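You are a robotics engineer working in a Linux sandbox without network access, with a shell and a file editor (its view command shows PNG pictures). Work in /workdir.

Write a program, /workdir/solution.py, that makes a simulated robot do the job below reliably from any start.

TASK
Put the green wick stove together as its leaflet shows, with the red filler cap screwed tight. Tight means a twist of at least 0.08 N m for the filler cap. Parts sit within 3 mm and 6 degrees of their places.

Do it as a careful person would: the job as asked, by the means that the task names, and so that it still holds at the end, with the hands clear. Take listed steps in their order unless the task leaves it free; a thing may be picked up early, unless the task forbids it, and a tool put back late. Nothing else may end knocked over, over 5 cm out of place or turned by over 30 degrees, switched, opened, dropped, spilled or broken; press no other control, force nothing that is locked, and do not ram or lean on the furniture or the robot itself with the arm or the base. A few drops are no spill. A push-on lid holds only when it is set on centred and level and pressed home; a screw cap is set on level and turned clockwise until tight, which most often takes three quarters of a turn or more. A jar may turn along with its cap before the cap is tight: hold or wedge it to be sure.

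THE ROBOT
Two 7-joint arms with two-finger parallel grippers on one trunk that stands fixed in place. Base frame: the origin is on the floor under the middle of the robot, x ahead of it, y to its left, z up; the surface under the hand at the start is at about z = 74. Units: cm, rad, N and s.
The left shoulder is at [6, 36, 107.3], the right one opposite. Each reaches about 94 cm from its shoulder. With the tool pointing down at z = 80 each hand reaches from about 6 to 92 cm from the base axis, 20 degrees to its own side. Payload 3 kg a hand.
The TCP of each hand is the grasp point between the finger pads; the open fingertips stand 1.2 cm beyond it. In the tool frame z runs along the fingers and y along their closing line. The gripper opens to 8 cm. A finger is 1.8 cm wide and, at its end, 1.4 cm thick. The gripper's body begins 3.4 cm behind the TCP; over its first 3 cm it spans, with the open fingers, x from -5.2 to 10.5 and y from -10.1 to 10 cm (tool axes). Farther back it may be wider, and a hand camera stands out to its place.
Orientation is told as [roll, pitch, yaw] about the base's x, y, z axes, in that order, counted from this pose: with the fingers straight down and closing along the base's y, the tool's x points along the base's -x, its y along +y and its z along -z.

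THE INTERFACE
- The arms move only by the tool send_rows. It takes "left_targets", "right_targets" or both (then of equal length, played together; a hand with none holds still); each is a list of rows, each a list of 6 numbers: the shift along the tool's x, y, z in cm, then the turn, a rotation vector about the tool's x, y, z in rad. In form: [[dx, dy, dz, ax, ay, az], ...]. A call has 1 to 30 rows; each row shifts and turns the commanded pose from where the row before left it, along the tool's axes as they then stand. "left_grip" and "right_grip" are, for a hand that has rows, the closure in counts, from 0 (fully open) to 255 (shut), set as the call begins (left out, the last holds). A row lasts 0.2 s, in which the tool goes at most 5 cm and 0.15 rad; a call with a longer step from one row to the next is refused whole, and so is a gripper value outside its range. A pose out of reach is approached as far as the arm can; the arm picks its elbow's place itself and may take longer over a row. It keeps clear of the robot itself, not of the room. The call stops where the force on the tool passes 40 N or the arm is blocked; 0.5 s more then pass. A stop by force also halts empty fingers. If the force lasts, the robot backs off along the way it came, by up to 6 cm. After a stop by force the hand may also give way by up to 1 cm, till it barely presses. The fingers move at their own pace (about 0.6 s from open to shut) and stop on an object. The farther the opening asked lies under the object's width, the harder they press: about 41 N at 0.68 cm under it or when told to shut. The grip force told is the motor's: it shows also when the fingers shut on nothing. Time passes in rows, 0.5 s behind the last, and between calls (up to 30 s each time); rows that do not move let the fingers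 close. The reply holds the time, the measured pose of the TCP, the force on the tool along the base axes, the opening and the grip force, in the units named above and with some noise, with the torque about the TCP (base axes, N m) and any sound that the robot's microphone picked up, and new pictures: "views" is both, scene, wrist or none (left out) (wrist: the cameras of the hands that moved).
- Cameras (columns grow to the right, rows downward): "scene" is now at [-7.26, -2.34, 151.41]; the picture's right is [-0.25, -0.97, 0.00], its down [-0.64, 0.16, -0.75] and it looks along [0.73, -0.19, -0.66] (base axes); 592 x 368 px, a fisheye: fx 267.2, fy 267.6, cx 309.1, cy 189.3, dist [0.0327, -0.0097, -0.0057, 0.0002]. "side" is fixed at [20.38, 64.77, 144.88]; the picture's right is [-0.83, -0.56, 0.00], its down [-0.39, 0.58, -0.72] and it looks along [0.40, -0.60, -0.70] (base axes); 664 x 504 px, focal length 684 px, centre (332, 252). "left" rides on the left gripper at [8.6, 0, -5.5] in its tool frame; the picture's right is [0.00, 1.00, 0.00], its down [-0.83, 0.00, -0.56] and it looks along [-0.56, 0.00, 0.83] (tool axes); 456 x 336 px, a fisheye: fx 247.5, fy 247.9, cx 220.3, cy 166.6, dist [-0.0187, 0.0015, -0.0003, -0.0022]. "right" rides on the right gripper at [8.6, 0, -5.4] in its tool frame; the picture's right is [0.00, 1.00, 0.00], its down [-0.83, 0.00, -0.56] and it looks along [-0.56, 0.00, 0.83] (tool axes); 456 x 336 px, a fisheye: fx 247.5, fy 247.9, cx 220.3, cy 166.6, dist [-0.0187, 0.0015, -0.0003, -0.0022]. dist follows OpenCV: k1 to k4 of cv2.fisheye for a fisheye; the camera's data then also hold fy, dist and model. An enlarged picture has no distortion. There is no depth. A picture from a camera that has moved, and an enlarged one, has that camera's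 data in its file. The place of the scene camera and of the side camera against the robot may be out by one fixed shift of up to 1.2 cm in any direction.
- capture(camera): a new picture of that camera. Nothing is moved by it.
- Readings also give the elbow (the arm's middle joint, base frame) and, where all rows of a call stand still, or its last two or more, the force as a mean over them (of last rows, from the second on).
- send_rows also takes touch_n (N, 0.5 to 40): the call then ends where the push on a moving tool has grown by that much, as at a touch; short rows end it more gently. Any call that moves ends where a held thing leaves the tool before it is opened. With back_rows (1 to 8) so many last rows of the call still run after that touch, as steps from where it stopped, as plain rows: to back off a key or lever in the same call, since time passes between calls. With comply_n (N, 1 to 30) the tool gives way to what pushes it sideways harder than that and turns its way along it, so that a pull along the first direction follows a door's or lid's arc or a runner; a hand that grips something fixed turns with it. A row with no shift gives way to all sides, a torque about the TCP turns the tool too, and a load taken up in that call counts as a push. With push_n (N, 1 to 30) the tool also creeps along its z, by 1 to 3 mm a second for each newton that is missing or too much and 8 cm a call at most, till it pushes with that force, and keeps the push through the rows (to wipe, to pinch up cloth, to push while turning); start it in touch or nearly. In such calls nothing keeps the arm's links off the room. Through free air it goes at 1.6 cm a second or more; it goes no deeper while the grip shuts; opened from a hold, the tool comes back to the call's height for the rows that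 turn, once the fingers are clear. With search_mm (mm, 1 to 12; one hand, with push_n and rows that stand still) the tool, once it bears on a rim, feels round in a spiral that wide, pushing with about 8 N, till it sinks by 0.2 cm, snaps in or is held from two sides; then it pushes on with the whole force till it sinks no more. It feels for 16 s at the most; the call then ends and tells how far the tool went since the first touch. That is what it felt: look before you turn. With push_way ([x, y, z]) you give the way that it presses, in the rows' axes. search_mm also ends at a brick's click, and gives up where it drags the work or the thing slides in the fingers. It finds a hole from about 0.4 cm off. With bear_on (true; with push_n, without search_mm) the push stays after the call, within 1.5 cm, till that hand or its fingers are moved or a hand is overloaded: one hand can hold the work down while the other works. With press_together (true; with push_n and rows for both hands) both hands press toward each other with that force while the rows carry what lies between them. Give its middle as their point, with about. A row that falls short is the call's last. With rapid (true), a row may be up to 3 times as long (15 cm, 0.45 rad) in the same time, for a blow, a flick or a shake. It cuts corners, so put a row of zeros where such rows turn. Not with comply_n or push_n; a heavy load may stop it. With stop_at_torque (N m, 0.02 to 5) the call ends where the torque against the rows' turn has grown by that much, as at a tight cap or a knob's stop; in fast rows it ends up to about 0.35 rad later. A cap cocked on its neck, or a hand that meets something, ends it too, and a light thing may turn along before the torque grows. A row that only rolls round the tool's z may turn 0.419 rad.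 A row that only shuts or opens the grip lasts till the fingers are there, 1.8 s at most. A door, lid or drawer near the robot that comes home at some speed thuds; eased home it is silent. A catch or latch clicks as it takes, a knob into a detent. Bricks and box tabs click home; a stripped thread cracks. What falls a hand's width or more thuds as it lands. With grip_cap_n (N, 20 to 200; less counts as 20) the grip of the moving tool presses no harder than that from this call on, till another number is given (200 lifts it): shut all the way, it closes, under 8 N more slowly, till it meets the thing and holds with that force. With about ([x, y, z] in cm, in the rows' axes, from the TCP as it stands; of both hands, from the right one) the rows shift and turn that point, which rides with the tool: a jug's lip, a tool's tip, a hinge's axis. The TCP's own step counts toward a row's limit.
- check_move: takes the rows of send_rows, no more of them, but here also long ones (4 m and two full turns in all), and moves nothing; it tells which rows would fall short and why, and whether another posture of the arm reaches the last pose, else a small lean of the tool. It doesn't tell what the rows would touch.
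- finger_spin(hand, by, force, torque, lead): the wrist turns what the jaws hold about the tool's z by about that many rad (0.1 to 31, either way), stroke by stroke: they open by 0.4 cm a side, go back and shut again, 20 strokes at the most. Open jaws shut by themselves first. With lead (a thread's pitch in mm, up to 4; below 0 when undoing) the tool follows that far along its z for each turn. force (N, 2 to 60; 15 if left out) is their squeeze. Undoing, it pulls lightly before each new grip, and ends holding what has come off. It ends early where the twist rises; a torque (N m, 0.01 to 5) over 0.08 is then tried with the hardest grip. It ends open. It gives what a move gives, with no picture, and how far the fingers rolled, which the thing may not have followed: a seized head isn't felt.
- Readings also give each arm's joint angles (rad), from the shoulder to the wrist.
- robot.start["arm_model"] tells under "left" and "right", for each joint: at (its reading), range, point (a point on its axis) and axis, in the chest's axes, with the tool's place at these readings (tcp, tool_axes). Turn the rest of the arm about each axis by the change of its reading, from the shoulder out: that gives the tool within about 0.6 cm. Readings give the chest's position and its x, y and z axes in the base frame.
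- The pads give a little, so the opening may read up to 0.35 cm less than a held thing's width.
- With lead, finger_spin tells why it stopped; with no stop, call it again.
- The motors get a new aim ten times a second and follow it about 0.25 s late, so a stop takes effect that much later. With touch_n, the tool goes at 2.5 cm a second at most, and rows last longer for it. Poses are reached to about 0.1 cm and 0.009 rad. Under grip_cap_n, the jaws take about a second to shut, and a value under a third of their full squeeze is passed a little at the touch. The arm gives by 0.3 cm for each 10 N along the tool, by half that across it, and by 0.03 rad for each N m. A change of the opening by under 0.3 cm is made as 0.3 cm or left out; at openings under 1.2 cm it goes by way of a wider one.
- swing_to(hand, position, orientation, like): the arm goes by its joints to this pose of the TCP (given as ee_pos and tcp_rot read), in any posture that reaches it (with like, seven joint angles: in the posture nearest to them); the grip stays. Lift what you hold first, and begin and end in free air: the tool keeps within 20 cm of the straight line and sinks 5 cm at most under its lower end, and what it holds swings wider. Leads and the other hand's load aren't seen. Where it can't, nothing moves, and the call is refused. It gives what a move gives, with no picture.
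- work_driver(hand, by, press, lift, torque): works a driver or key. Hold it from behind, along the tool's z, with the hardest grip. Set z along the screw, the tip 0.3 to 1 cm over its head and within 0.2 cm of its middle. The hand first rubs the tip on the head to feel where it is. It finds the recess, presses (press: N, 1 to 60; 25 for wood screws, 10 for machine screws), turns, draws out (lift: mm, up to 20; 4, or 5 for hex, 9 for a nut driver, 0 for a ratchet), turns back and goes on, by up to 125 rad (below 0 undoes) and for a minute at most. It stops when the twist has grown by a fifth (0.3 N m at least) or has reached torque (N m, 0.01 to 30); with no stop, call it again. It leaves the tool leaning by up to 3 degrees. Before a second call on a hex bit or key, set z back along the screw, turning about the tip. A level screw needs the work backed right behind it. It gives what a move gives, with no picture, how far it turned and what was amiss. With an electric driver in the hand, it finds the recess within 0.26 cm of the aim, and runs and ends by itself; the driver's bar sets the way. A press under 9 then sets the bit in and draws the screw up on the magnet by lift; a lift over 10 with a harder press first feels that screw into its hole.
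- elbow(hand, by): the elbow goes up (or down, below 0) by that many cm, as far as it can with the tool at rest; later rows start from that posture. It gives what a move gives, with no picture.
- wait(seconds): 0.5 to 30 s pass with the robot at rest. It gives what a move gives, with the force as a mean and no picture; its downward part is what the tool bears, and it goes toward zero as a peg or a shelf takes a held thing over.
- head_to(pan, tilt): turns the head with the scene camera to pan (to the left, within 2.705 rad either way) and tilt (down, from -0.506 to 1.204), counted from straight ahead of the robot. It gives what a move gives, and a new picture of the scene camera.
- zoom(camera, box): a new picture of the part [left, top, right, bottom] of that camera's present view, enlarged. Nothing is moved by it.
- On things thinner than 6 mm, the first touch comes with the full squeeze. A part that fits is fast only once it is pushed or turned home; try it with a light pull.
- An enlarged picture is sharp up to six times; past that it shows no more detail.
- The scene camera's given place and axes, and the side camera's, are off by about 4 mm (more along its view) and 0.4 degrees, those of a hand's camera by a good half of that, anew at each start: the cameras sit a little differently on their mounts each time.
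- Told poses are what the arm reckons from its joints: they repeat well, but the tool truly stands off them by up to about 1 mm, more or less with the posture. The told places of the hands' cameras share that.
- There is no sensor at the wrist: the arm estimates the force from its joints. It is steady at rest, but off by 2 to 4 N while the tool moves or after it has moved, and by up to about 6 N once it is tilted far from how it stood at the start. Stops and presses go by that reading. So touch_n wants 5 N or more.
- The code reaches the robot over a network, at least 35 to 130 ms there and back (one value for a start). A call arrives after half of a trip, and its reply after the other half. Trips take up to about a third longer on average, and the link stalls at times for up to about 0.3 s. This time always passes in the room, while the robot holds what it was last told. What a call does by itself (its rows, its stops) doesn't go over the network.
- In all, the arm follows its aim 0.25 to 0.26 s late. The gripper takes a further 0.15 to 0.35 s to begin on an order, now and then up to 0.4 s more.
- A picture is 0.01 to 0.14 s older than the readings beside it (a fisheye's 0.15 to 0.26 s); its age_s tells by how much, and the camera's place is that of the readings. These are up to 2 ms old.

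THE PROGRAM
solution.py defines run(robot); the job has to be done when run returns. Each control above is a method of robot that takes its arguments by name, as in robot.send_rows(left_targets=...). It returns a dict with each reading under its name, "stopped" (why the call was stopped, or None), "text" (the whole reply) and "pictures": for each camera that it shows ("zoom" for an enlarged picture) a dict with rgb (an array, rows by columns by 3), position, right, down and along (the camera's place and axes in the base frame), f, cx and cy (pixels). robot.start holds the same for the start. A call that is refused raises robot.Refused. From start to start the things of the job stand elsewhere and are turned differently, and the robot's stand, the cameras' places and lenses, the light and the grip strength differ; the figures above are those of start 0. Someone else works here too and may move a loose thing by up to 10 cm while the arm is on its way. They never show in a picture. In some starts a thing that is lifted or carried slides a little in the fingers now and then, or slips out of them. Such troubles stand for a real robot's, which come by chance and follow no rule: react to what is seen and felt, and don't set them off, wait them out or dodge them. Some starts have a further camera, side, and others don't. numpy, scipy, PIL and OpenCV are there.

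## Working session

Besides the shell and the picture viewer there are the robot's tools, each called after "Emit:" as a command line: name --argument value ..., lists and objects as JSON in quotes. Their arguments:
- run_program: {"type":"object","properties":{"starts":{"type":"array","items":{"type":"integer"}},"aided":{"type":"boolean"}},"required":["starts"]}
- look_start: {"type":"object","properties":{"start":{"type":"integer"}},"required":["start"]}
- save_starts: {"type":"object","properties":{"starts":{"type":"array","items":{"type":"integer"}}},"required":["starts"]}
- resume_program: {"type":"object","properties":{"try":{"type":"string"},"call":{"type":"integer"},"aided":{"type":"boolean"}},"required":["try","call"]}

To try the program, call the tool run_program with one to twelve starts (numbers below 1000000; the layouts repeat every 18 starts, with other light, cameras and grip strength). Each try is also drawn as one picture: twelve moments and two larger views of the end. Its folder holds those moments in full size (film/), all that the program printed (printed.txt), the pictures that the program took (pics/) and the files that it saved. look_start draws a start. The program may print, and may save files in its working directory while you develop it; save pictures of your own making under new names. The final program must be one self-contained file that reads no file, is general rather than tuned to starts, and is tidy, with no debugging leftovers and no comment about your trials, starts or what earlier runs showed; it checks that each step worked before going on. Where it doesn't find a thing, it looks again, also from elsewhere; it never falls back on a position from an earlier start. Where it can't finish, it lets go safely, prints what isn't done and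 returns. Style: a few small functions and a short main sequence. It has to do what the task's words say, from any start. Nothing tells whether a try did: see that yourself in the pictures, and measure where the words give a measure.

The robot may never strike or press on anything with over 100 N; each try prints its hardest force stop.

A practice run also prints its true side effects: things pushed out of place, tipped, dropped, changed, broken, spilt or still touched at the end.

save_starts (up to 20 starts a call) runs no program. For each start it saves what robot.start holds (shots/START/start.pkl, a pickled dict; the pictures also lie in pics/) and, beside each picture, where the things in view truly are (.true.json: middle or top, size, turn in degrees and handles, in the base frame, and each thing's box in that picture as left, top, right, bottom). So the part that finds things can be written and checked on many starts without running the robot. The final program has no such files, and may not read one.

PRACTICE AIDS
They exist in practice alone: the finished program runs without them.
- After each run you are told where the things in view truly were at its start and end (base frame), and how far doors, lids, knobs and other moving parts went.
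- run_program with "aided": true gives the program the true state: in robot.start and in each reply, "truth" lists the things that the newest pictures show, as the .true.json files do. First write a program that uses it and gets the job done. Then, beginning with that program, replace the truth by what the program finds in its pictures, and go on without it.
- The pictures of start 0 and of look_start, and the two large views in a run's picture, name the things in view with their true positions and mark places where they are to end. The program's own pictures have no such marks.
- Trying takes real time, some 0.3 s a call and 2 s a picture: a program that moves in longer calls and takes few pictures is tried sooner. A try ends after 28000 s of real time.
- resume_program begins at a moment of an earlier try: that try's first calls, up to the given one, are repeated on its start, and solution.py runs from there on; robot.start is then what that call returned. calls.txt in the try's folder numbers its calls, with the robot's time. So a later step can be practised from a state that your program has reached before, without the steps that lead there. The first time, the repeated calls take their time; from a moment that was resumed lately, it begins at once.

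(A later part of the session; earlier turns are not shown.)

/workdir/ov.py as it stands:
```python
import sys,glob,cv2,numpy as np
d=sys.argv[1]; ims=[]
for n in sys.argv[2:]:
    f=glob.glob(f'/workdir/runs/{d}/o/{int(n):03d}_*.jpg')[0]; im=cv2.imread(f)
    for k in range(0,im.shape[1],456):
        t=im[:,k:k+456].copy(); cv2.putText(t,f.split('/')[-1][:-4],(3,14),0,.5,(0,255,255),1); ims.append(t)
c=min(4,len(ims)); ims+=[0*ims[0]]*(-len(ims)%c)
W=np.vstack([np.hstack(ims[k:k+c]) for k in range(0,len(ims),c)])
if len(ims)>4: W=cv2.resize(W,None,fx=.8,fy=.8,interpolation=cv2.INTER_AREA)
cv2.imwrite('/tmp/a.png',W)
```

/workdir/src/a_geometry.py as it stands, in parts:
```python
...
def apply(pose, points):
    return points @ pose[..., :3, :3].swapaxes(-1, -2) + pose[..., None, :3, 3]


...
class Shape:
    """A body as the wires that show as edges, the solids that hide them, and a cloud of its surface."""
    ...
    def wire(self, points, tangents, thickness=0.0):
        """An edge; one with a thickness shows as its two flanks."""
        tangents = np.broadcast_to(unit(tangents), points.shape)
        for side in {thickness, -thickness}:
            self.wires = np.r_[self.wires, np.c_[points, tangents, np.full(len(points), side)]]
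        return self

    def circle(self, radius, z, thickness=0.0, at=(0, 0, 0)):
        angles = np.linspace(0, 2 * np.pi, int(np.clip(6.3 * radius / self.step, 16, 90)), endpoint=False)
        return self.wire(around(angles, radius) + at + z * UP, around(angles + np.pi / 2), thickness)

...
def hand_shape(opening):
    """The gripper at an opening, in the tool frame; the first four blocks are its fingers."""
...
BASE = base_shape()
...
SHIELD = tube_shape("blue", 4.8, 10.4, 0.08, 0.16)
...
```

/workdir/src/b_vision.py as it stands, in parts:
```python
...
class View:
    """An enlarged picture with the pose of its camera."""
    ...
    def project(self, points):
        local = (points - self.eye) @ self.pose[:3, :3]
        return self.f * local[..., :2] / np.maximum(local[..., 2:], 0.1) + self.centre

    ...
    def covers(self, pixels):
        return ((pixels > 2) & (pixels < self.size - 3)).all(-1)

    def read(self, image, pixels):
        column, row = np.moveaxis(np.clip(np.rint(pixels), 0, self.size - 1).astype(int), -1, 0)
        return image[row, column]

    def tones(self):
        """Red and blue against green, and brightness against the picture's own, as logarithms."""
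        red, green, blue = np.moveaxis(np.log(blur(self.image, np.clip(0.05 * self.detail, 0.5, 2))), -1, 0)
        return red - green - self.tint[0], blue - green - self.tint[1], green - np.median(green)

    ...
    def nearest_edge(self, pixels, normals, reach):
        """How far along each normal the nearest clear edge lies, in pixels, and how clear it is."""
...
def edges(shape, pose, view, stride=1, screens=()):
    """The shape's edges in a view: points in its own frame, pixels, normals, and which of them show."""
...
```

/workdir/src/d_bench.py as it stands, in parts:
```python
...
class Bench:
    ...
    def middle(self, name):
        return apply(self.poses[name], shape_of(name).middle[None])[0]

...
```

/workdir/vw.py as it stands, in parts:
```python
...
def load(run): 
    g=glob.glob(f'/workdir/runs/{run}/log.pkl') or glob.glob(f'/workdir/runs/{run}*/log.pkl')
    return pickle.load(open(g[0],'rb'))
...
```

Emit:
run_program --starts '[3,12]' --aided true

```text
start 3: the program ran to its end; ended at 275 s after 152 calls; force stops 1, the hardest at 49 N; side effects: ks cap is still touched; ks tank is still touched; picture: runs/012_start3/film.png
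truly, at the start (base frame, cm): stove base middle [60.8, -0.9, 79.3], turned -92.0 degrees; burner ring middle [56.9, 15.7, 76.1], turned -92.0 degrees; inner chimney middle [49.8, -17.6, 79.1], turned 23.0 degrees; outer chimney middle [57.2, -38.4, 79.5], turned -93.0 degrees; heat shield middle [69.6, -29.5, 80.1], turned 26.0 degrees; stove leg middle [51.8, -26.6, 82.5], turned -92.0 degrees; stove leg middle [51.6, -32.4, 82.5], turned -92.0 degrees; stove leg middle [51.4, -38.2, 82.5], turned -92.0 degrees; pan support middle [59.0, 36.4, 76.1], turned 165.0 degrees; filler cap middle [66.4, 14.9, 75.7], turned -38.0 degrees; stove parts board middle [60.8, -0.9, 75.8], turned -92.0 degrees; stove leaflet middle [91.2, 13.5, 87.3], turned -82.0 degrees
truly, at the end (base frame, cm): stove base middle [62.0, -15.4, 84.7], turned -117.0 degrees; burner ring middle [56.9, 15.7, 76.1], turned -92.0 degrees; inner chimney middle [49.8, -17.6, 79.1], turned 23.0 degrees; outer chimney middle [57.2, -38.4, 79.5], turned -93.0 degrees; heat shield middle [69.6, -29.5, 80.1], turned 26.0 degrees; stove leg middle [51.8, -26.6, 82.5], turned -92.0 degrees; stove leg middle [51.6, -32.4, 82.5], turned -92.0 degrees; stove leg middle [51.4, -38.2, 82.5], turned -92.0 degrees; pan support middle [59.0, 36.4, 76.1], turned 165.0 degrees; filler cap middle [60.6, -19.0, 91.2], turned 21.0 degrees; stove parts board middle [60.8, -0.9, 75.8], turned -92.0 degrees; sieve disc middle [74.5, -53.5, 75.0], turned -90.0 degrees
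filler cap: the filler cap is no longer where it was
filler cap: the base is not where it was
the left hand did not get there: stopped in row 3 (left hand): the force on the tool passed its limit at 49 N (the readings are from after the stop); the commanded pose is now the measured one
Not done: filler cap, burner ring, inner chimney, outer chimney, heat shield, first leg, second leg, third leg, pan support

start 12: the program ran to its end; ended at 954 s after 672 calls; force stops 0; side effects: none; picture: runs/012_start12/film.png
truly, at the start (base frame, cm): stove base middle [55.7, -4.6, 79.3], turned -92.0 degrees; burner ring middle [51.7, 12.0, 76.1], turned -92.0 degrees; inner chimney middle [43.0, -20.3, 79.1], turned -1.0 degrees; outer chimney middle [65.9, -24.7, 79.5], turned -148.0 degrees; heat shield middle [62.8, -37.0, 80.1], turned 19.0 degrees; stove leg middle [46.9, -30.3, 82.5], turned -92.0 degrees; stove leg middle [46.8, -36.1, 82.5], turned -92.0 degrees; stove leg middle [46.6, -41.9, 82.5], turned -92.0 degrees; pan support middle [50.3, 34.7, 76.1], turned 31.0 degrees; filler cap middle [66.9, 14.3, 75.7], turned 164.0 degrees; stove parts board middle [55.7, -4.6, 75.8], turned -92.0 degrees; stove leaflet middle [86.8, 13.7, 87.3], turned -95.0 degrees
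truly, at the end (base frame, cm): stove base middle [55.6, -4.6, 79.3], turned -92.0 degrees; burner ring middle [55.6, -4.6, 83.3], turned -78.0 degrees; inner chimney middle [55.6, -4.7, 86.7], turned -8.0 degrees; outer chimney middle [55.5, -4.5, 87.1], turned 8.0 degrees; heat shield middle [62.8, -37.0, 80.1], turned 19.0 degrees; stove leg middle [46.9, -30.3, 82.5], turned -92.0 degrees; stove leg middle [46.8, -36.1, 82.5], turned -92.0 degrees; stove leg middle [46.6, -41.9, 82.5], turned -92.0 degrees; pan support middle [50.3, 34.7, 76.1], turned 31.0 degrees; filler cap middle [48.2, -4.3, 80.8], turned 121.0 degrees
heat shield: the heat shield is nowhere to be seen
heat shield: the heat shield is nowhere to be seen
heat shield: the heat shield is nowhere to be seen
heat shield: the heat shield is nowhere to be seen
heat shield: the heat shield is nowhere to be seen
heat shield: the heat shield is nowhere to be seen
heat shield: the heat shield is nowhere to be seen
heat shield: the heat shield is nowhere to be seen
Not done: heat shield, first leg, second leg, third leg, pan support
```

```bash
cd /workdir && cut -c1-200 runs/012_start3/log.txt | sed -n '7,80p'
```

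```text
[38 62s] calibrate scene [-0.39  0.08  1.14] [ 0.05 -0.11  0.01] [ 0.01 -0.03] [60.85 -0.89 74.9 ] -2.21 0.1cpu
[45 72s]   #5 spot stove parts board merit 0.85 0.77 [60.8  -0.92 76.3 ] tilt 0.1 1.4cpu
[50 77s]   #6 spot stove leaflet merit 0.62 0.36 [91.94 13.63 87.24] tilt 0.1 0.5cpu
[50 77s]   #7 spot heat shield merit 1.03 1.02 [ 69.27 -29.29  80.43] tilt 0.2 err [-0.33  0.21  0.33] true tilt 0 2.8cpu
[50 77s]   #8 spot stove leg merit 0.90 0.74 [ 51.61 -26.45  82.73] tilt 0.6 err [-0.19  0.15  0.23] true tilt 0 0.2cpu
[50 77s]   #9 spot stove leg merit 0.74 0.58 [ 51.62 -32.36  82.68] tilt 1.4 err [0.02 0.04 0.18] true tilt 0 0.2cpu
[50 77s]   #10 spot stove leg merit 0.74 [ 51.99 -38.56  82.64] tilt 0.8 err [ 0.59 -0.36  0.14] true tilt 0 0.1cpu
[50 77s]   #11 spot outer chimney merit 0.82 0.69 [ 57.06 -38.24  79.73] tilt 0.6 err [-0.14  0.16  0.23] true tilt 0 2.9cpu
[50 77s]   #12 spot inner chimney merit 1.18 0.82 [ 50.04 -17.64  78.88] tilt 0.5 err [ 0.24 -0.04 -0.22] true tilt 0 3.2cpu
[50 77s]   #13 spot burner ring merit 1.00 0.46 [57.02 15.75 75.91] tilt 4.2 err [ 0.12  0.05 -0.19] true tilt 0 1.6cpu
[50 77s]   #14 spot pan support merit 0.81 0.36 [59.19 37.26 76.23] tilt 0.2 err [-0.04 -0.01  0.13] true tilt 0 4.2cpu
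[50 77s]   #15 spot filler cap merit 1.15 1.11 [66.58 14.95 75.61] tilt 0.9 err [ 0.18  0.05 -0.09] true tilt 0 2.9cpu
[50 77s] survey 20.6cpu
[58 108s]   #16 inspect filler cap merit 1.11 [66.44 14.86 75.75] tilt 0.5 err [ 0.04 -0.04  0.05] true tilt 0 0.4cpu
[58 108s] is_seated filler cap False [ 4.98 15.94  0.  ] 0.0cpu
[59 108s] plan filler cap left final grip [0.  0.  1.8] 0.0 pick [66.44 14.87 76.7 ] lean 1 heading -131 wound -1.2 place [53.45 -0.6  81.7 ] lean 0 heading -32 wound 0.9 0.9cpu
[64 114s]   #17 confirm filler cap merit 0.04 moved [-0.05 -0.06  0.05] [66.39 14.8  75.81] tilt 0.3 err [ -1.41 -10.     0.11] true tilt 0
[64 114s] TROUBLE the filler cap is no longer where it was
[67 118s] recover 0.0cpu
[75 127s]   #18 inspect filler cap merit 0.05 0.03 [64.26 16.63 76.77] tilt 15.7 err [-3.54 -8.17  1.07] true tilt 0 0.6cpu
[75 127s]   #19 inspect filler cap merit 0.06 0.05 [63.09 13.57 77.41] tilt 98.4 err [ -4.71 -11.23   1.71] true tilt 0 0.5cpu
[79 132s]   #20 spot filler cap merit 1.13 0.92 [67.87 24.95 75.46] tilt 2.8 err [ 0.07  0.15 -0.24] true tilt 0 0.4cpu
[87 141s]   #21 inspect filler cap merit 1.15 [67.8  24.77 75.81] tilt 0.2 err [-0.   -0.03  0.11] true tilt 0 0.4cpu
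[87 141s] is_seated filler cap False [ 5.95 25.91  0.05] 0.0cpu
[88 141s] plan filler cap left final grip [0.  0.  1.8] 0.0 pick [67.79 24.77 76.76] lean 0 heading -18 wound 0.6 place [53.45 -0.6  81.7 ] lean 0 heading -32 wound 0.9 0.9cpu
[93 150s]   #22 confirm filler cap merit 1.19 moved [ 0.01 -0.04 -0.05] [67.8  24.74 75.76] tilt 0.9 err [-0.   -0.06  0.06] true tilt 0
[97 155s]   #23 confirm filler cap merit 1.14 moved [ 0.04 -0.06 -0.01] [67.82 24.7  75.77] tilt 1.1 err [ 0.02 -0.1   0.07] true tilt 0
[101 160s]   #24 examine filler cap merit 0.96 0.45 [67.85 24.68 80.27] tilt 1.3 err [ 0.05 -0.02 -0.03] true tilt 0 0.3cpu
[101 160s] examine foot in tool [-0.08  0.02  1.86] axis [ 0.01 -0.01 -1.  ] opening 2.79 0.3cpu
[106 166s]   #25 examine filler cap merit 1.01 0.52 [53.47 -0.52 84.93] tilt 1.9 err [ 0.07 -0.02  0.13] true tilt 1 0.3cpu
[106 166s] examine foot in tool [-0.01  0.04  1.79] axis [-0.01 -0.03 -1.  ] opening 2.79 0.3cpu
[108 168s]   #26 track_base stove base merit 0.51 moved [ 0.01 -0.01  0.  ] [60.86 -0.9  79.3 ] tilt 0.0 err [ 0.06  0.   -0.  ] true tilt 0
[111 172s]    stop send_rows stopped in row 10 (left hand): the force on the tool changed by as much as was asked; the commanded pose now l [[1.7, 1.5, 0.0]]
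[113 174s]   #27 examine filler cap merit 0.95 0.31 [53.4  -0.51 81.49] tilt 2.4 err [0.   0.09 0.09] true tilt 0 0.4cpu
[113 174s] examine foot in tool [0.07 0.04 1.82] axis [-0.02  0.01 -1.  ] opening 2.79 0.4cpu
[114 194s]    spin [53.39, -0.54, 82.21] [0.1, 1.6, 1.0] fingers rolled: 6.301 | strokes: 3
[115 233s]    stop finger_spin the twist at the wrist rose to the torque asked for []
[115 233s]    spin [53.01, -0.61, 81.99] [-0.6, 0.0, 1.4] fingers rolled: 5.899 | strokes: 4 | stopped: the twist at the wrist rose to the torque asked for
[118 236s] let_go 0.0cpu
[127 246s]   #28 inspect filler cap merit 1.03 [53.06 -0.37 80.84] tilt 0.3 err [0.06 0.03 0.04] true tilt 0 0.4cpu
[127 246s] is_seated filler cap False [-7.82  0.14  5.09] 0.0cpu
[128 246s] plan filler cap left final grip [-0.  -0.   1.8] 0.0 pick [53.06 -0.37 81.79] lean 0 heading -44 wound 0.7 place [53.47 -0.53 81.7 ] lean 0 heading -33 wound 0.9 0.8cpu
[133 252s]   #29 confirm filler cap merit 1.07 moved [-0.02  0.02  0.09] [53.02 -0.35 80.93] tilt 1.1 err [0.02 0.05 0.13] true tilt 0
[137 257s]   #30 confirm filler cap merit 1.10 moved [-0.04  0.    0.05] [53.04 -0.37 80.92] tilt 0.8 err [0.04 0.03 0.12] true tilt 0
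[141 262s]   #31 examine filler cap merit 0.90 0.51 [53.03 -0.35 85.3 ] tilt 16.9 err [0.03 0.05 0.1 ] true tilt 17 0.2cpu
[141 262s] examine foot in tool [ 0.33 -0.04  1.76] axis [-0.29  0.07 -0.95] opening 2.82 0.3cpu
[146 266s]   #32 examine filler cap merit 0.85 0.59 [53.32 -0.51 84.98] tilt 11.3 err [-0.08  0.09  0.18] true tilt 16 0.3cpu
[146 266s] examine foot in tool [ 0.57 -0.12  1.63] axis [-0.47  0.11 -0.88] opening 2.82 0.3cpu
[148 268s]   #33 track_base stove base merit 0.27 moved [ 0.02 -0.04  0.  ] [60.88 -0.94 79.3 ] tilt 0.0 err [ 0.68 -0.34 -2.2 ] true tilt 16
[148 268s] TROUBLE the base is not where it was
[152 275s]    stop send_rows stopped in row 3 (left hand): the force on the tool passed its limit at 49 N (the readings are from after the  [[2.7, 0.7, -3.7]]
[152 275s] TROUBLE the left hand did not get there: stopped in row 3 (left hand): the force on the tool passed its limit at 49 N (the readings are from after the stop); the commanded pose is now the m
[152 275s] END [] 35cpu
```

```bash
cd /workdir && cut -c1-200 runs/012_start12/log.txt | sed -n '8,100p'
```

```text
[48 69s]   #5 spot stove parts board merit 0.77 0.76 [55.65 -5.08 76.3 ] tilt 0.1 1.5cpu
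[54 75s]   #6 spot stove leaflet merit 0.73 0.46 [87.38 13.7  87.24] tilt 0.1 0.5cpu
[54 75s]   #7 spot heat shield merit 0.97 0.51 [ 62.16 -36.64  80.68] tilt 0.1 err [-0.64  0.36  0.58] true tilt 0 3.0cpu
[54 75s]   #8 spot stove leg merit 1.03 [ 47.23 -30.46  82.4 ] tilt 1.0 err [ 0.33 -0.16 -0.1 ] true tilt 0 0.2cpu
[54 75s]   #9 spot stove leg merit 1.00 [ 47.05 -36.28  82.49] tilt 1.5 err [ 0.25 -0.18 -0.01] true tilt 0 0.1cpu
[54 75s]   #10 spot stove leg merit 0.87 [ 46.97 -42.17  82.6 ] tilt 0.7 err [ 0.37 -0.27  0.1 ] true tilt 0 0.1cpu
[54 75s]   #11 spot outer chimney merit 1.08 0.87 [ 65.71 -24.6   79.75] tilt 0.3 err [-0.19  0.1   0.25] true tilt 0 2.8cpu
[54 75s]   #12 spot inner chimney merit 1.18 0.82 [ 43.26 -20.39  78.89] tilt 0.3 err [ 0.26 -0.09 -0.21] true tilt 0 3.0cpu
[54 75s]   #13 spot burner ring merit 0.98 [51.74 12.06 75.88] tilt 4.2 err [ 0.04  0.06 -0.22] true tilt 0 1.1cpu
[54 75s]   #14 spot pan support merit 0.78 0.36 [50.63 33.87 76.17] tilt 0.1 err [-0.14 -0.06  0.07] true tilt 0 3.6cpu
[54 75s]   #15 spot filler cap merit 1.15 0.95 [66.67 14.31 75.89] tilt 0.3 err [-0.23  0.01  0.19] true tilt 0 2.6cpu
[54 75s] survey 18.9cpu
[61 104s]   #16 inspect filler cap merit 1.00 [66.89 14.32 75.73] tilt 0.3 err [-0.01  0.02  0.03] true tilt 0 0.4cpu
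[61 104s] is_seated filler cap False [10.67 19.17 -0.01] 0.0cpu
[62 104s] plan filler cap left final grip [0.  0.  1.8] 0.0 pick [66.89 14.33 76.68] lean 0 heading 12 wound 1.3 place [48.32 -4.37 81.71] lean 0 heading -32 wound 1.0 0.9cpu
[67 112s]   #17 confirm filler cap merit 1.21 moved [ 0.04  0.02 -0.04] [66.91 14.33 75.69] tilt 0.6 err [ 0.01  0.03 -0.01] true tilt 0
[71 117s]   #18 confirm filler cap merit 1.10 moved [ 0.04  0.02 -0.01] [66.92 14.35 75.71] tilt 1.0 err [0.02 0.05 0.01] true tilt 0
[75 122s]   #19 examine filler cap merit 0.90 0.46 [66.84 14.28 80.22] tilt 1.8 err [ 0.04 -0.02  0.02] true tilt 0 0.3cpu
[75 122s] examine foot in tool [-0.01 -0.03  1.82] axis [-0.03  0.01 -1.  ] opening 2.81 0.3cpu
[80 128s]   #20 examine filler cap merit 1.01 0.77 [48.39 -4.41 84.85] tilt 0.4 err [ 0.09 -0.01 -0.05] true tilt 2 0.3cpu
[80 128s] examine foot in tool [-0.05 -0.02  1.85] axis [-0.03  0.01 -1.  ] opening 2.81 0.4cpu
[82 129s]   #21 track_base stove base merit 0.77 moved [-0.02  0.   -0.  ] [55.69 -4.56 79.3 ] tilt 0.1 err [-0.01  0.04  0.  ] true tilt 0
[85 134s]    stop send_rows stopped in row 9 (left hand): the force on the tool changed by as much as was asked; the commanded pose now li [[-0.4, 0.8, -0.2]]
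[87 135s]   #22 examine filler cap merit 0.97 [48.31 -4.34 81.43] tilt 1.5 err [ 0.01 -0.04  0.03] true tilt 0 0.3cpu
[87 135s] examine foot in tool [-0.03 -0.03  1.82] axis [-0.06 -0.   -1.  ] opening 2.81 0.3cpu
[88 155s]    spin [48.27, -4.33, 82.15] [0.0, 0.5, 0.3] fingers rolled: 6.301 | strokes: 3
[89 191s]    stop finger_spin the twist at the wrist rose to the torque asked for []
[89 191s]    spin [48.26, -4.26, 81.95] [-1.0, -0.1, -1.0] fingers rolled: 5.515 | strokes: 4 | stopped: the twist at the wrist rose to the torque asked for
[92 195s] let_go 0.0cpu
[101 205s]   #23 inspect filler cap merit 1.09 [48.22 -4.33 80.84] tilt 0.7 err [ 0.02 -0.03  0.04] true tilt 0 0.5cpu
[101 205s] is_seated filler cap True [-7.48  0.01  5.08] 0.0cpu
[109 216s]   #24 inspect burner ring merit 0.85 [51.68 12.05 76.09] tilt 1.0 err [-0.02  0.05 -0.01] true tilt 0 0.4cpu
[109 216s]   #25 inspect burner ring merit 1.06 [51.69 12.05 76.13] tilt 0.1 err [-0.01  0.05  0.03] true tilt 0 0.1cpu
[109 216s] is_seated burner ring False [-4.51 16.48  0.03] 0.0cpu
[110 216s] plan burner ring left final grip [-0.   0.   2.7] 0.0 pick [51.69 12.05 77.63] lean 0 heading -90 wound -0.3 place [55.7  -4.56 84.8 ] lean 0 heading -77 wound 0.1 0.7cpu
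[115 222s]   #26 confirm burner ring merit 1.05 moved [ 0.03 -0.03 -0.01] [51.72 12.02 76.12] tilt 0.1 err [0.02 0.02 0.02] true tilt 0
[119 227s]   #27 confirm burner ring merit 0.93 moved [-0.   -0.03 -0.02] [51.7  12.02 76.12] tilt 0.1 err [-0.    0.02  0.02] true tilt 0
[123 231s]   #28 examine burner ring merit 0.96 0.56 [51.6  12.01 80.58] tilt 0.1 err [ 0.    0.01 -0.02] true tilt 0 0.3cpu
[123 231s] examine foot in tool [-0.04 -0.01  2.71] axis [ 0.  0. -1.] opening 3.13 0.3cpu
[128 237s]   #29 examine burner ring merit 0.72 0.49 [55.73 -4.59 87.64] tilt 3.7 err [ 0.03 -0.09 -0.16] true tilt 0 0.3cpu
[128 237s] examine foot in tool [-0.05 -0.09  2.93] axis [-0.05  0.04 -1.  ] opening 3.13 0.3cpu
[130 238s]   #30 track_base stove base merit 0.86 moved [-0.06 -0.    0.  ] [55.64 -4.57 79.3 ] tilt 0.1 err [0.04 0.03 0.  ] true tilt 0
[133 244s]    stop send_rows stopped in row 15 (left hand): the force on the tool changed by as much as was asked; the commanded pose now l [[-0.9, -0.3, -1.2]]
[135 245s]   #31 examine burner ring merit 0.91 0.58 [55.61 -4.5  83.41] tilt 1.4 err [0.01 0.   0.01] true tilt 1 0.3cpu
[135 245s] examine foot in tool [ 0.06 -0.08  2.73] axis [-0.05  0.01 -1.  ] opening 3.13 0.3cpu
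[138 250s] let_go 0.0cpu
[146 259s]   #32 inspect burner ring merit 1.09 [55.67 -4.46 83.32] tilt 0.1 err [0.07 0.04 0.02] true tilt 0 0.4cpu
[146 259s] is_seated burner ring True [0.02 0.1  7.22] 0.0cpu
[154 273s]   #33 inspect inner chimney merit 0.99 [ 43.11 -20.31  79.19] tilt 0.1 err [ 0.11 -0.01  0.09] true tilt 0 0.4cpu
[154 273s] is_seated inner chimney False [-12.1  -16.07   0.02] 0.0cpu
[155 273s] plan inner chimney right final grip [ 0.  -0.   7.2] 0.0 pick [ 43.11 -20.31  82.14] lean 0 heading 72 wound 0.1 place [55.65 -4.56 89.7 ] lean 0 heading 73 wound -0.1 1.1cpu
[160 279s]   #34 confirm inner chimney merit 1.07 moved [ 0.03  0.03 -0.04] [ 43.13 -20.28  79.15] tilt 0.2 err [0.13 0.02 0.05] true tilt 0
[164 284s]   #35 confirm inner chimney merit 1.09 moved [ 0.01  0.11 -0.04] [ 43.13 -20.22  79.14] tilt 0.4 err [0.13 0.08 0.04] true tilt 0
[168 289s]   #36 examine inner chimney merit 0.89 0.52 [ 43.14 -20.14  83.56] tilt 1.3 err [ 0.14  0.16 -0.04] true tilt 0 0.3cpu
[168 289s] examine foot in tool [-0.3  -0.08  7.26] axis [ 0.02 -0.   -1.  ] opening 3.89 0.3cpu
[173 295s]   #37 examine inner chimney merit 0.84 0.59 [55.61 -4.46 91.68] tilt 0.5 err [ 0.11  0.24 -0.02] true tilt 1 0.3cpu
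[173 295s] examine foot in tool [-0.37 -0.04  7.24] axis [ 0.03 -0.   -1.  ] opening 3.89 0.3cpu
[175 296s]   #38 track_base stove base merit 0.89 moved [0.04 0.04 0.  ] [55.68 -4.53 79.3 ] tilt 0.1 err [ 0.08 -0.03  0.  ] true tilt 0
[178 302s]    stop send_rows stopped in row 16 (right hand): the force on the tool changed by as much as was asked; the commanded pose now  [[-0.3, -0.4, -0.3]]
[180 303s]   #39 examine inner chimney merit 0.62 0.61 [55.81 -4.37 85.68] tilt 10.5 err [ 0.21  0.33 -1.12] true tilt 0 0.4cpu
[180 303s] examine foot in tool [ 0.19 -0.04  8.21] axis [-0.16 -0.01 -0.99] opening 3.89 0.4cpu
[183 308s] let_go 0.0cpu
[193 324s]   #40 inspect inner chimney merit 0.66 [55.63 -4.91 86.75] tilt 2.7 err [ 0.03 -0.21  0.05] true tilt 0 0.4cpu
[193 324s] is_seated inner chimney False [-0.01 -0.58  7.61] 0.0cpu
[198 336s] plan inner chimney right final grip [ 0.  -0.   7.2] 0.0 pick [55.61 -4.78 89.7 ] lean 3 heading 81 wound 0.1 place [55.69 -4.53 89.7 ] lean 0 heading 73 wound -0.1 0.5cpu
[203 341s]   #41 confirm inner chimney merit 0.83 moved [-0.01  0.19  0.03] [55.65 -4.83 86.79] tilt 1.2 err [ 0.05 -0.13  0.09] true tilt 0
[207 347s]   #42 confirm inner chimney merit 0.92 moved [ 0.01  0.42 -0.02] [55.68 -4.71 86.74] tilt 0.2 err [ 0.08 -0.01  0.04] true tilt 0
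[211 351s]   #43 examine inner chimney merit 0.84 0.56 [55.63 -4.55 91.14] tilt 1.2 err [ 0.13  0.15 -0.06] true tilt 0 0.3cpu
[211 351s] examine foot in tool [-0.68  0.01  7.3 ] axis [ 0.07 -0.01 -1.  ] opening 3.97 0.3cpu
[216 355s]   #44 examine inner chimney merit 0.86 0.55 [55.69 -4.56 91.68] tilt 0.2 err [ 0.09  0.14 -0.02] true tilt 1 0.4cpu
[216 355s] examine foot in tool [-0.65 -0.    7.29] axis [ 0.07 -0.01 -1.  ] opening 3.97 0.4cpu
[218 357s]   #45 track_base stove base merit 0.91 moved [ 0.02 -0.01 -0.  ] [55.69 -4.54 79.3 ] tilt 0.1 err [0.09 0.06 0.  ] true tilt 0
[221 363s]    stop send_rows stopped in row 16 (right hand): the force on the tool changed by as much as was asked; the commanded pose now  [[-1.3, -0.2, 0.7]]
[223 364s]   #46 examine inner chimney merit 0.79 0.60 [55.87 -4.49 86.72] tilt 0.6 err [ 0.17  0.11 -0.08] true tilt 1 0.4cpu
[223 364s] examine foot in tool [-0.69 -0.03  7.27] axis [ 0.07 -0.01 -1.  ] opening 3.97 0.4cpu
[226 369s] let_go 0.0cpu
[235 386s]   #47 inspect inner chimney merit 0.81 [55.64 -4.7  86.77] tilt 0.1 err [ 0.04 -0.    0.07] true tilt 0 0.5cpu
[235 386s] is_seated inner chimney True [-0.04 -0.17  7.62] 0.0cpu
[245 404s]   #48 inspect outer chimney merit 0.87 [ 66.   -24.74  79.56] tilt 0.2 err [ 0.1  -0.04  0.06] true tilt 0 0.4cpu
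[245 404s]   #49 inspect outer chimney merit 0.87 0.41 [ 65.98 -24.76  79.57] tilt 0.4 err [ 0.08 -0.06  0.07] true tilt 0 0.5cpu
[245 404s] is_seated outer chimney False [ 10.91 -19.88   0.09] 0.0cpu
[246 404s] plan outer chimney right final grip [0.  0.  7.9] 0.0 pick [ 66.01 -24.73  82.88] lean 0 heading -84 wound -2.4 place [55.7  -4.54 90.4 ] lean 0 heading 73 wound -0.1 1.1cpu
[251 414s]   #50 confirm outer chimney merit 0.97 moved [ 0.05  0.02 -0.01] [ 66.03 -24.74  79.55] tilt 0.3 err [ 0.13 -0.04  0.05] true tilt 0
[255 420s]   #51 confirm outer chimney merit 0.88 moved [-0.02  0.02  0.01] [ 66.   -24.71  79.56] tilt 0.1 err [ 0.1  -0.01  0.06] true tilt 0
[259 424s]   #52 examine outer chimney merit 0.71 0.57 [ 65.98 -24.89  83.94] tilt 1.2 err [ 0.08 -0.29 -0.06] true tilt 0 0.3cpu
[259 424s] examine foot in tool [-0.28 -0.07  7.95] axis [ 0.01  0.02 -1.  ] opening 5.81 0.3cpu
[264 434s]   #53 examine outer chimney merit 0.83 0.53 [55.71 -4.76 98.82] tilt 1.1 err [ 0.11 -0.06  0.02] true tilt 1 0.3cpu
[264 434s] examine foot in tool [ 0.04 -0.1   7.87] axis [-0.  0. -1.] opening 5.81 0.3cpu
[266 436s]   #54 track_base stove base merit 0.86 moved [-0.02 -0.04 -0.  ] [55.67 -4.57 79.3 ] tilt 0.0 err [0.07 0.03 0.  ] true tilt 0
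[272 447s]   #55 examine outer chimney merit 0.80 0.53 [55.72 -4.54 89.01] tilt 0.3 err [ 0.12 -0.04  0.01] true tilt 0 0.3cpu
[272 447s] examine foot in tool [ 0.02 -0.17  7.88] axis [-0.    0.01 -1.  ] opening 5.81 0.3cpu
[274 448s]   #56 track_base stove base merit 0.86 moved [ 0.02  0.02 -0.  ] [55.7  -4.56 79.3 ] tilt 0.0 err [0.1  0.04 0.  ] true tilt 0
[277 453s]    stop send_rows stopped in row 11 (right hand): the force on the tool changed by as much as was asked; the commanded pose now  [[-1.5, -0.2, 1.3]]
```

```bash
cd /workdir && cut -c1-200 runs/012_start12/log.txt | sed -n '101,125p'; python ov.py 012_start12 39 40 59 60 61
```

```text
[279 454s]   #57 examine outer chimney merit 0.78 0.55 [55.75 -4.51 87.14] tilt 0.3 err [ 0.15 -0.01  0.04] true tilt 0 0.3cpu
[279 454s] examine foot in tool [-0.05 -0.25  7.88] axis [-0.    0.01 -1.  ] opening 5.81 0.3cpu
[282 458s] let_go 0.0cpu
[292 476s]   #58 inspect outer chimney merit 0.88 0.58 [55.55 -4.54 87.16] tilt 0.5 err [ 0.05 -0.04  0.06] true tilt 0 0.5cpu
[292 476s] is_seated outer chimney True [-0.19 -0.    7.69] 0.0cpu
[302 493s]   #59 inspect heat shield merit 0.39 [ 62.75 -37.03  80.23] tilt 0.5 err [-0.05 -0.03  0.13] true tilt 0 0.4cpu
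[302 493s]   #60 inspect heat shield merit 0.58 0.20 [ 62.78 -37.05  80.22] tilt 0.2 err [-0.02 -0.05  0.12] true tilt 0 0.6cpu
[306 497s]   #61 spot heat shield merit 0.30 0.16 [ 62.99 -36.88  80.16] tilt 2.9 err [0.19 0.12 0.06] true tilt 0 0.5cpu
[309 500s]   #62 spot heat shield merit 0.25 0.15 [ 62.82 -37.22  80.13] tilt 1.2 err [ 0.02 -0.22  0.03] true tilt 0 0.8cpu
[324 513s]   #63 spot stove leaflet merit 0.62 0.47 [86.69 13.53 87.24] tilt 0.1 0.4cpu
[324 513s]   #64 spot heat shield merit 0.92 0.47 [ 62.16 -36.62  80.68] tilt 0.2 err [-0.64  0.38  0.58] true tilt 0 3.6cpu
[324 513s]   #65 spot stove leg merit 0.96 [ 47.16 -30.4   82.52] tilt 1.2 err [ 0.26 -0.1   0.02] true tilt 0 0.2cpu
[324 513s]   #66 spot stove leg merit 0.90 [ 47.17 -36.32  82.51] tilt 0.7 err [ 0.37 -0.22  0.01] true tilt 0 0.1cpu
[324 513s]   #67 spot stove leg merit 0.78 [ 47.41 -42.48  82.63] tilt 0.3 err [ 0.81 -0.58  0.13] true tilt 0 0.1cpu
[324 513s]   #68 spot pan support merit 0.79 0.36 [50.72 33.93 76.07] tilt 0.2 err [-0.04  0.   -0.03] true tilt 0 3.5cpu
[324 513s] survey 8.2cpu
[332 531s]   #69 inspect heat shield merit 0.47 [ 62.78 -37.03  80.22] tilt 0.3 err [-0.02 -0.03  0.12] true tilt 0 0.4cpu
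[332 531s]   #70 inspect heat shield merit 0.37 0.18 [ 62.78 -37.04  80.21] tilt 0.2 err [-0.02 -0.04  0.11] true tilt 0 0.7cpu
[336 537s]   #71 spot heat shield merit 0.41 0.39 [ 62.47 -36.91  79.94] tilt 87.2 err [-0.33  0.09 -0.16] true tilt 0 0.6cpu
[340 541s]   #72 spot heat shield merit 0.73 0.47 [ 62.63 -37.2   80.23] tilt 0.6 err [-0.17 -0.2   0.13] true tilt 0 0.6cpu
[343 545s]   #73 spot heat shield merit 0.25 0.20 [ 61.06 -38.67  79.55] tilt 87.2 err [-1.74 -1.67 -0.55] true tilt 0 0.5cpu
[347 549s]   #74 spot heat shield merit 0.29 0.14 [ 62.83 -37.06  80.2 ] tilt 0.7 err [ 0.03 -0.06  0.1 ] true tilt 0 0.6cpu
[353 557s]   #75 spot heat shield merit 0.27 0.27 [27.74 -3.38 78.7 ] tilt 88.5 err [-35.06  33.62  -1.4 ] true tilt 0 0.5cpu
[357 562s]   #76 spot heat shield merit 0.07 0.07 [70.24 -3.41 78.75] tilt 87.5 err [ 7.44 33.59 -1.35] true tilt 0 0.6cpu
[361 567s]   #77 spot heat shield merit 0.09 0.08 [37.52 17.75 79.15] tilt 99.3 err [-25.28  54.75  -0.95] true tilt 0 0.6cpu
```

View /tmp/a.png

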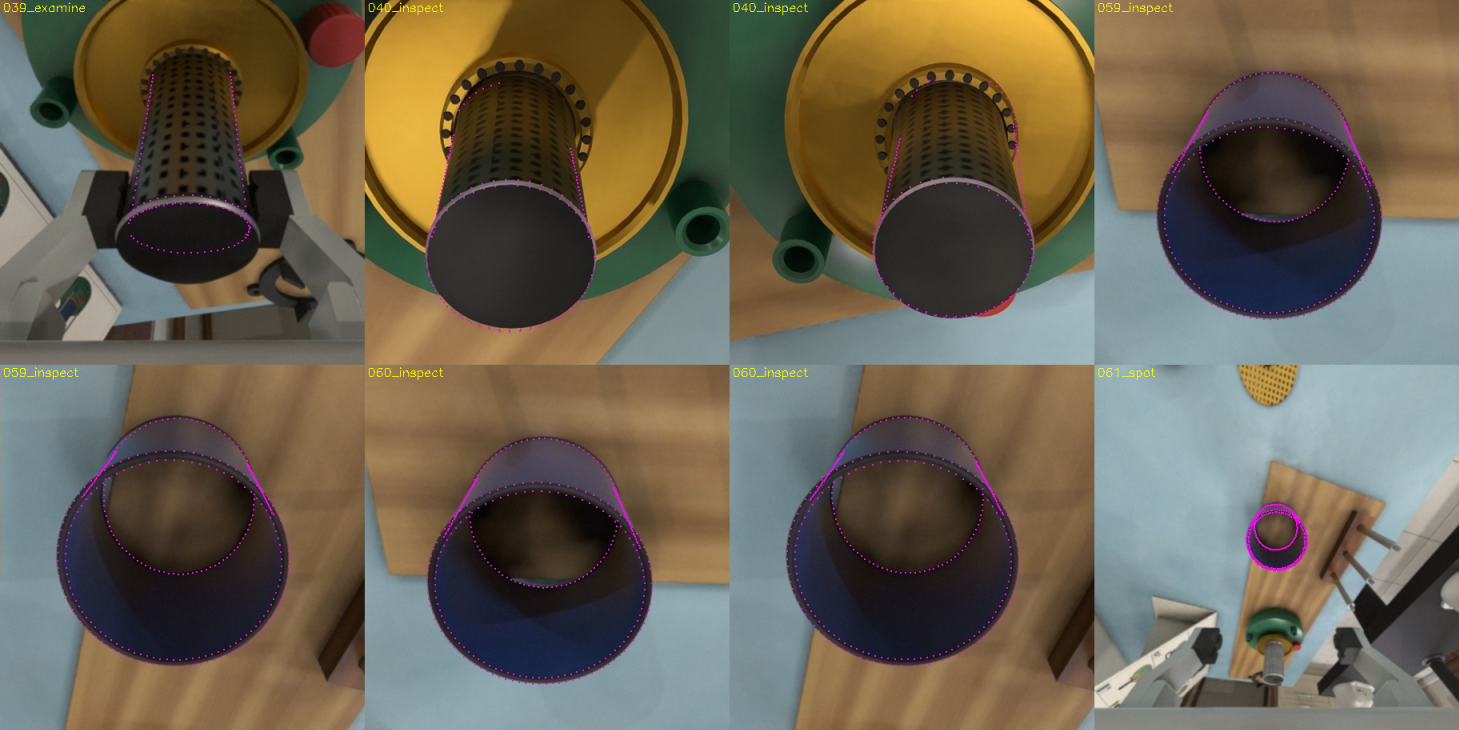

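```bash
cd /workdir && cat > rp.py <<'EOF'
# replay helper for o/NNN.pkl
import sys,glob,time,pickle,numpy as np,cv2
np.set_printoptions(precision=2,suppress=True,linewidth=200)
for f in sorted(glob.glob('/workdir/src/[a-f]_*.py')): exec(compile(open(f).read(),f,'exec'))
NAMES = {'BASE': 'stove base', 'CAP': 'filler cap', 'RING': 'burner ring', 'INNER': 'inner chimney', 'OUTER': 'outer chimney', 'SHIELD': 'heat shield', 'LEG': 'stove leg', 'SUPPORT': 'pan support'}
def get(run,n=None):
    d=pickle.load(open(run if n is None else f'/workdir/runs/{run}/o/{n:03d}.pkl','rb')); V=[]
    for z in d['views']:
        rgb=cv2.imdecode(z['png'],1); v=View(dict(rgb=rgb,f=z['f'],cx=z['centre'][0],cy=z['centre'][1]),z['pose'],np.zeros(3),z['tint']); v.detail=z['detail']; v.rgb=rgb; v.truth=z['truth']; v.call=z['call']
        v.screens=[(globals()[s] if isinstance(s,str) else hand_shape(round(s,1)),p) for s,p in z['screens']]; V.append(v)
    d['views']=V; d['name']=d['shape']; d['shape']=globals()[d['shape']]; return d
def truth(d,pose=None):
    c=apply(d['pose'] if pose is None else pose,d['shape'].middle[None])[0]
    T=[t for v in d['views'] for t in (v.truth or []) if t['name']==NAMES.get(d['name'])][::-1]
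    return min(T,key=lambda t:round(norm(c-t['centre']))) if T else None
def draw(v,items,size=456):
    im=v.rgb.copy()
    for it in items:
        _,px,_,sh=edges(it[0],it[1],v,1,v.screens); px=px[sh&v.covers(px)]
        for x,y in np.rint(px).astype(int): im[y:y+2,x:x+2]=it[2] if len(it)>2 else (255,0,255)
    return cv2.resize(im,(size,size))
def sheet(ims,c=4,k=1):
    ims=[np.dstack([np.uint8(255*np.clip(i,0,1))]*3) if i.ndim==2 else i for i in ims]; s=ims[0].shape[1::-1]; ims=[cv2.resize(i,s) for i in ims]
    c=min(c,len(ims)); ims=ims+[0*ims[0]]*(-len(ims)%c)
    W=np.vstack([np.hstack(ims[j:j+c]) for j in range(0,len(ims),c)]); cv2.imwrite('/tmp/a.png',cv2.resize(W,None,fx=k,fy=k,interpolation=cv2.INTER_AREA)[...,::-1])
EOF
python - <<'EOF'
from rp import *
for n in (59,61,69,72,73):
  try: d=get('012_start12',n)
  except Exception as e: print(n,e); continue
  for v in d['views']:
    px=v.project(apply(d['pose'],SHIELD.cloud)); T=np.array([v.read(t,px) for t in v.tones()])
    print(n,[np.percentile(t,[10,30,50,70,90]).round(2).tolist() for t in T])
ims=[]
for r,n in (('012_start3',26),('012_start12',21),('012_start12',38),('012_start12',56)):
    d=get(r,n); ims.append(draw(d['views'][0],[(BASE,d['pose'])]))
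sheet(ims,4,.85)
EOF
```

```text
59 [[-0.2, 0.02, 0.08, 0.13, 0.17], [-0.09, -0.01, 0.06, 0.18, 0.42], [-1.22, -0.96, -0.88, -0.45, -0.25]]
59 [[-0.1, 0.03, 0.09, 0.15, 0.19], [-0.1, -0.02, 0.04, 0.14, 0.29], [-1.2, -0.99, -0.75, -0.53, -0.19]]
61 [[-0.05, 0.06, 0.1, 0.15, 0.2], [-0.15, -0.02, 0.03, 0.08, 0.2], [-1.35, -1.18, -0.93, -0.72, -0.57]]
69 [[-0.18, 0.02, 0.08, 0.13, 0.16], [-0.08, -0.0, 0.07, 0.17, 0.41], [-1.2, -0.97, -0.88, -0.45, -0.26]]
69 [[-0.05, 0.04, 0.11, 0.15, 0.19], [-0.1, -0.03, 0.02, 0.12, 0.24], [-1.25, -1.07, -0.8, -0.61, -0.22]]
72 [[-0.28, -0.18, -0.07, 0.01, 0.13], [-0.02, 0.13, 0.24, 0.3, 0.44], [-1.56, -1.25, -1.03, -0.86, -0.56]]
73 [[-0.13, -0.1, -0.07, -0.0, 0.23], [-0.34, 0.22, 0.3, 0.35, 0.36], [-0.96, -0.88, -0.85, -0.8, -0.23]]
```

View /tmp/a.png

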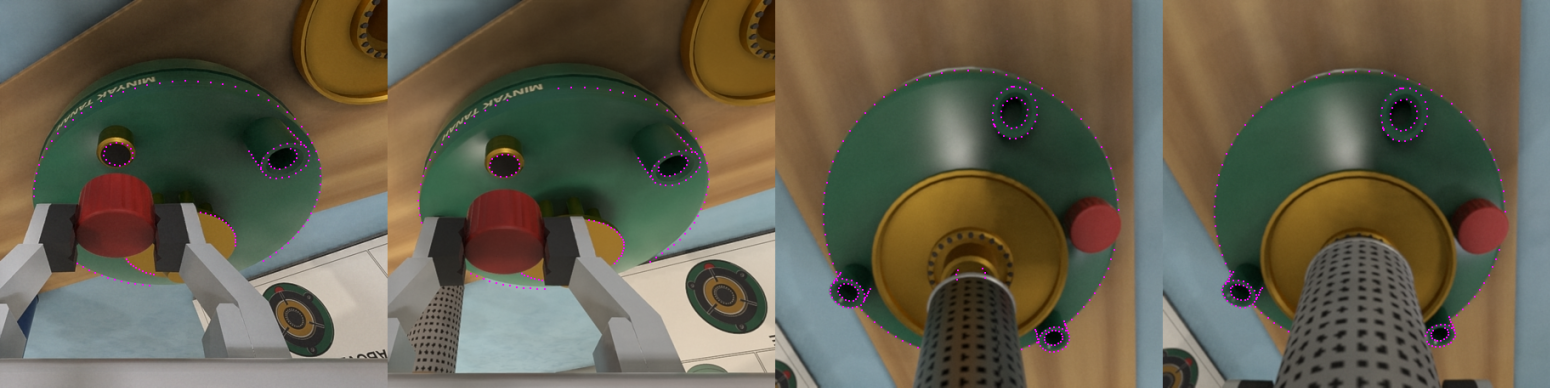

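```bash
cd /workdir && cat > t7.py <<'EOF'
from rp import *
from scipy.optimize import minimize
D=[get(r,n) for r,n in (('012_start3',26),('012_start12',21),('012_start12',38),('012_start12',56),('012_start12',30),('012_start12',45))]
items=[(v,d['pose']) for d in D for v in d['views']]
def score(wire,reach=.06):
    sh=Shape('green',.3); sh.cones=[c for c in BASE.cones]; wire(sh); tot=n=0
    for v,p in items:
        _,px,nm,s=edges(sh,p,v,1,v.screens); s&=v.covers(px)
        if s.sum()==0: continue
        w=max(reach*v.detail,1.5); miss,clear=v.nearest_edge(px[s],nm[s],2*w); tot+=(clear*np.exp(-(miss/w)**2)).sum(); n+=s.sum()
    return tot/len(items),n/len(items)
BASE.cones=[c for c in BASE.cones]; BASE.cones[0]=(0,0,9.0,0,9.0,4.0); BASE.cones[1]=(0,0,9.0,4.0,8.6,4.7); BASE.cones[2]=(0,0,8.6,4.7,2,5)
res=[]
for t in (0.3,0.5,0.7,0.9,1.1):
  for R in (9.4,9.45,9.5,9.55):
    for top in (4.8,4.9,5.0,5.1,5.25):
        res.append((*score(lambda s:s.circle(R-t,top-t,t)),t,R,top))
print(np.array(sorted(res)[::-1][:8]))
res=[]
for R in (9.2,9.3,9.4,9.5,9.6,9.7):
    for z in np.arange(0,3.6,.15):
        res.append((*score(lambda s:s.circle(R,z)),R,z))
print(np.array(sorted(res,key=lambda r:-r[0]/max(r[1],1))[:14]))
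v=D[1]['views'][0]; cv2.imwrite('/tmp/a.png',cv2.resize(v.rgb,None,fx=2,fy=2,interpolation=cv2.INTER_CUBIC)[:520,:,::-1])
EOF
python t7.py
```

```text
[[ 49.64 109.     0.3    9.4    4.9 ]
 [ 47.33 109.83   0.3    9.45   4.8 ]
 [ 45.46  68.5    0.7    9.45   5.1 ]
 [ 45.37  69.17   0.5    9.4    5.  ]
 [ 44.58 111.5    0.3    9.45   4.9 ]
 [ 44.19  69.83   0.5    9.45   5.  ]
 [ 44.15  66.83   0.7    9.5    5.  ]
 [ 43.91  65.33   0.9    9.5    5.1 ]]
[[18.03 39.83  9.6   2.55]
 [18.19 41.67  9.6   2.7 ]
 [20.23 46.33  9.7   2.85]
 [14.02 32.5   9.7   0.75]
 [14.66 34.17  9.7   1.2 ]
 [18.2  42.5   9.7   2.55]
 [18.92 44.17  9.7   2.7 ]
 [14.23 33.83  9.7   1.05]
 [12.96 30.83  9.6   0.9 ]
 [14.7  35.17  9.7   1.35]
 [13.29 31.83  9.7   0.6 ]
 [19.   45.83  9.6   3.  ]
 [16.08 38.83  9.6   2.4 ]
 [12.71 31.    9.6   1.05]]
```

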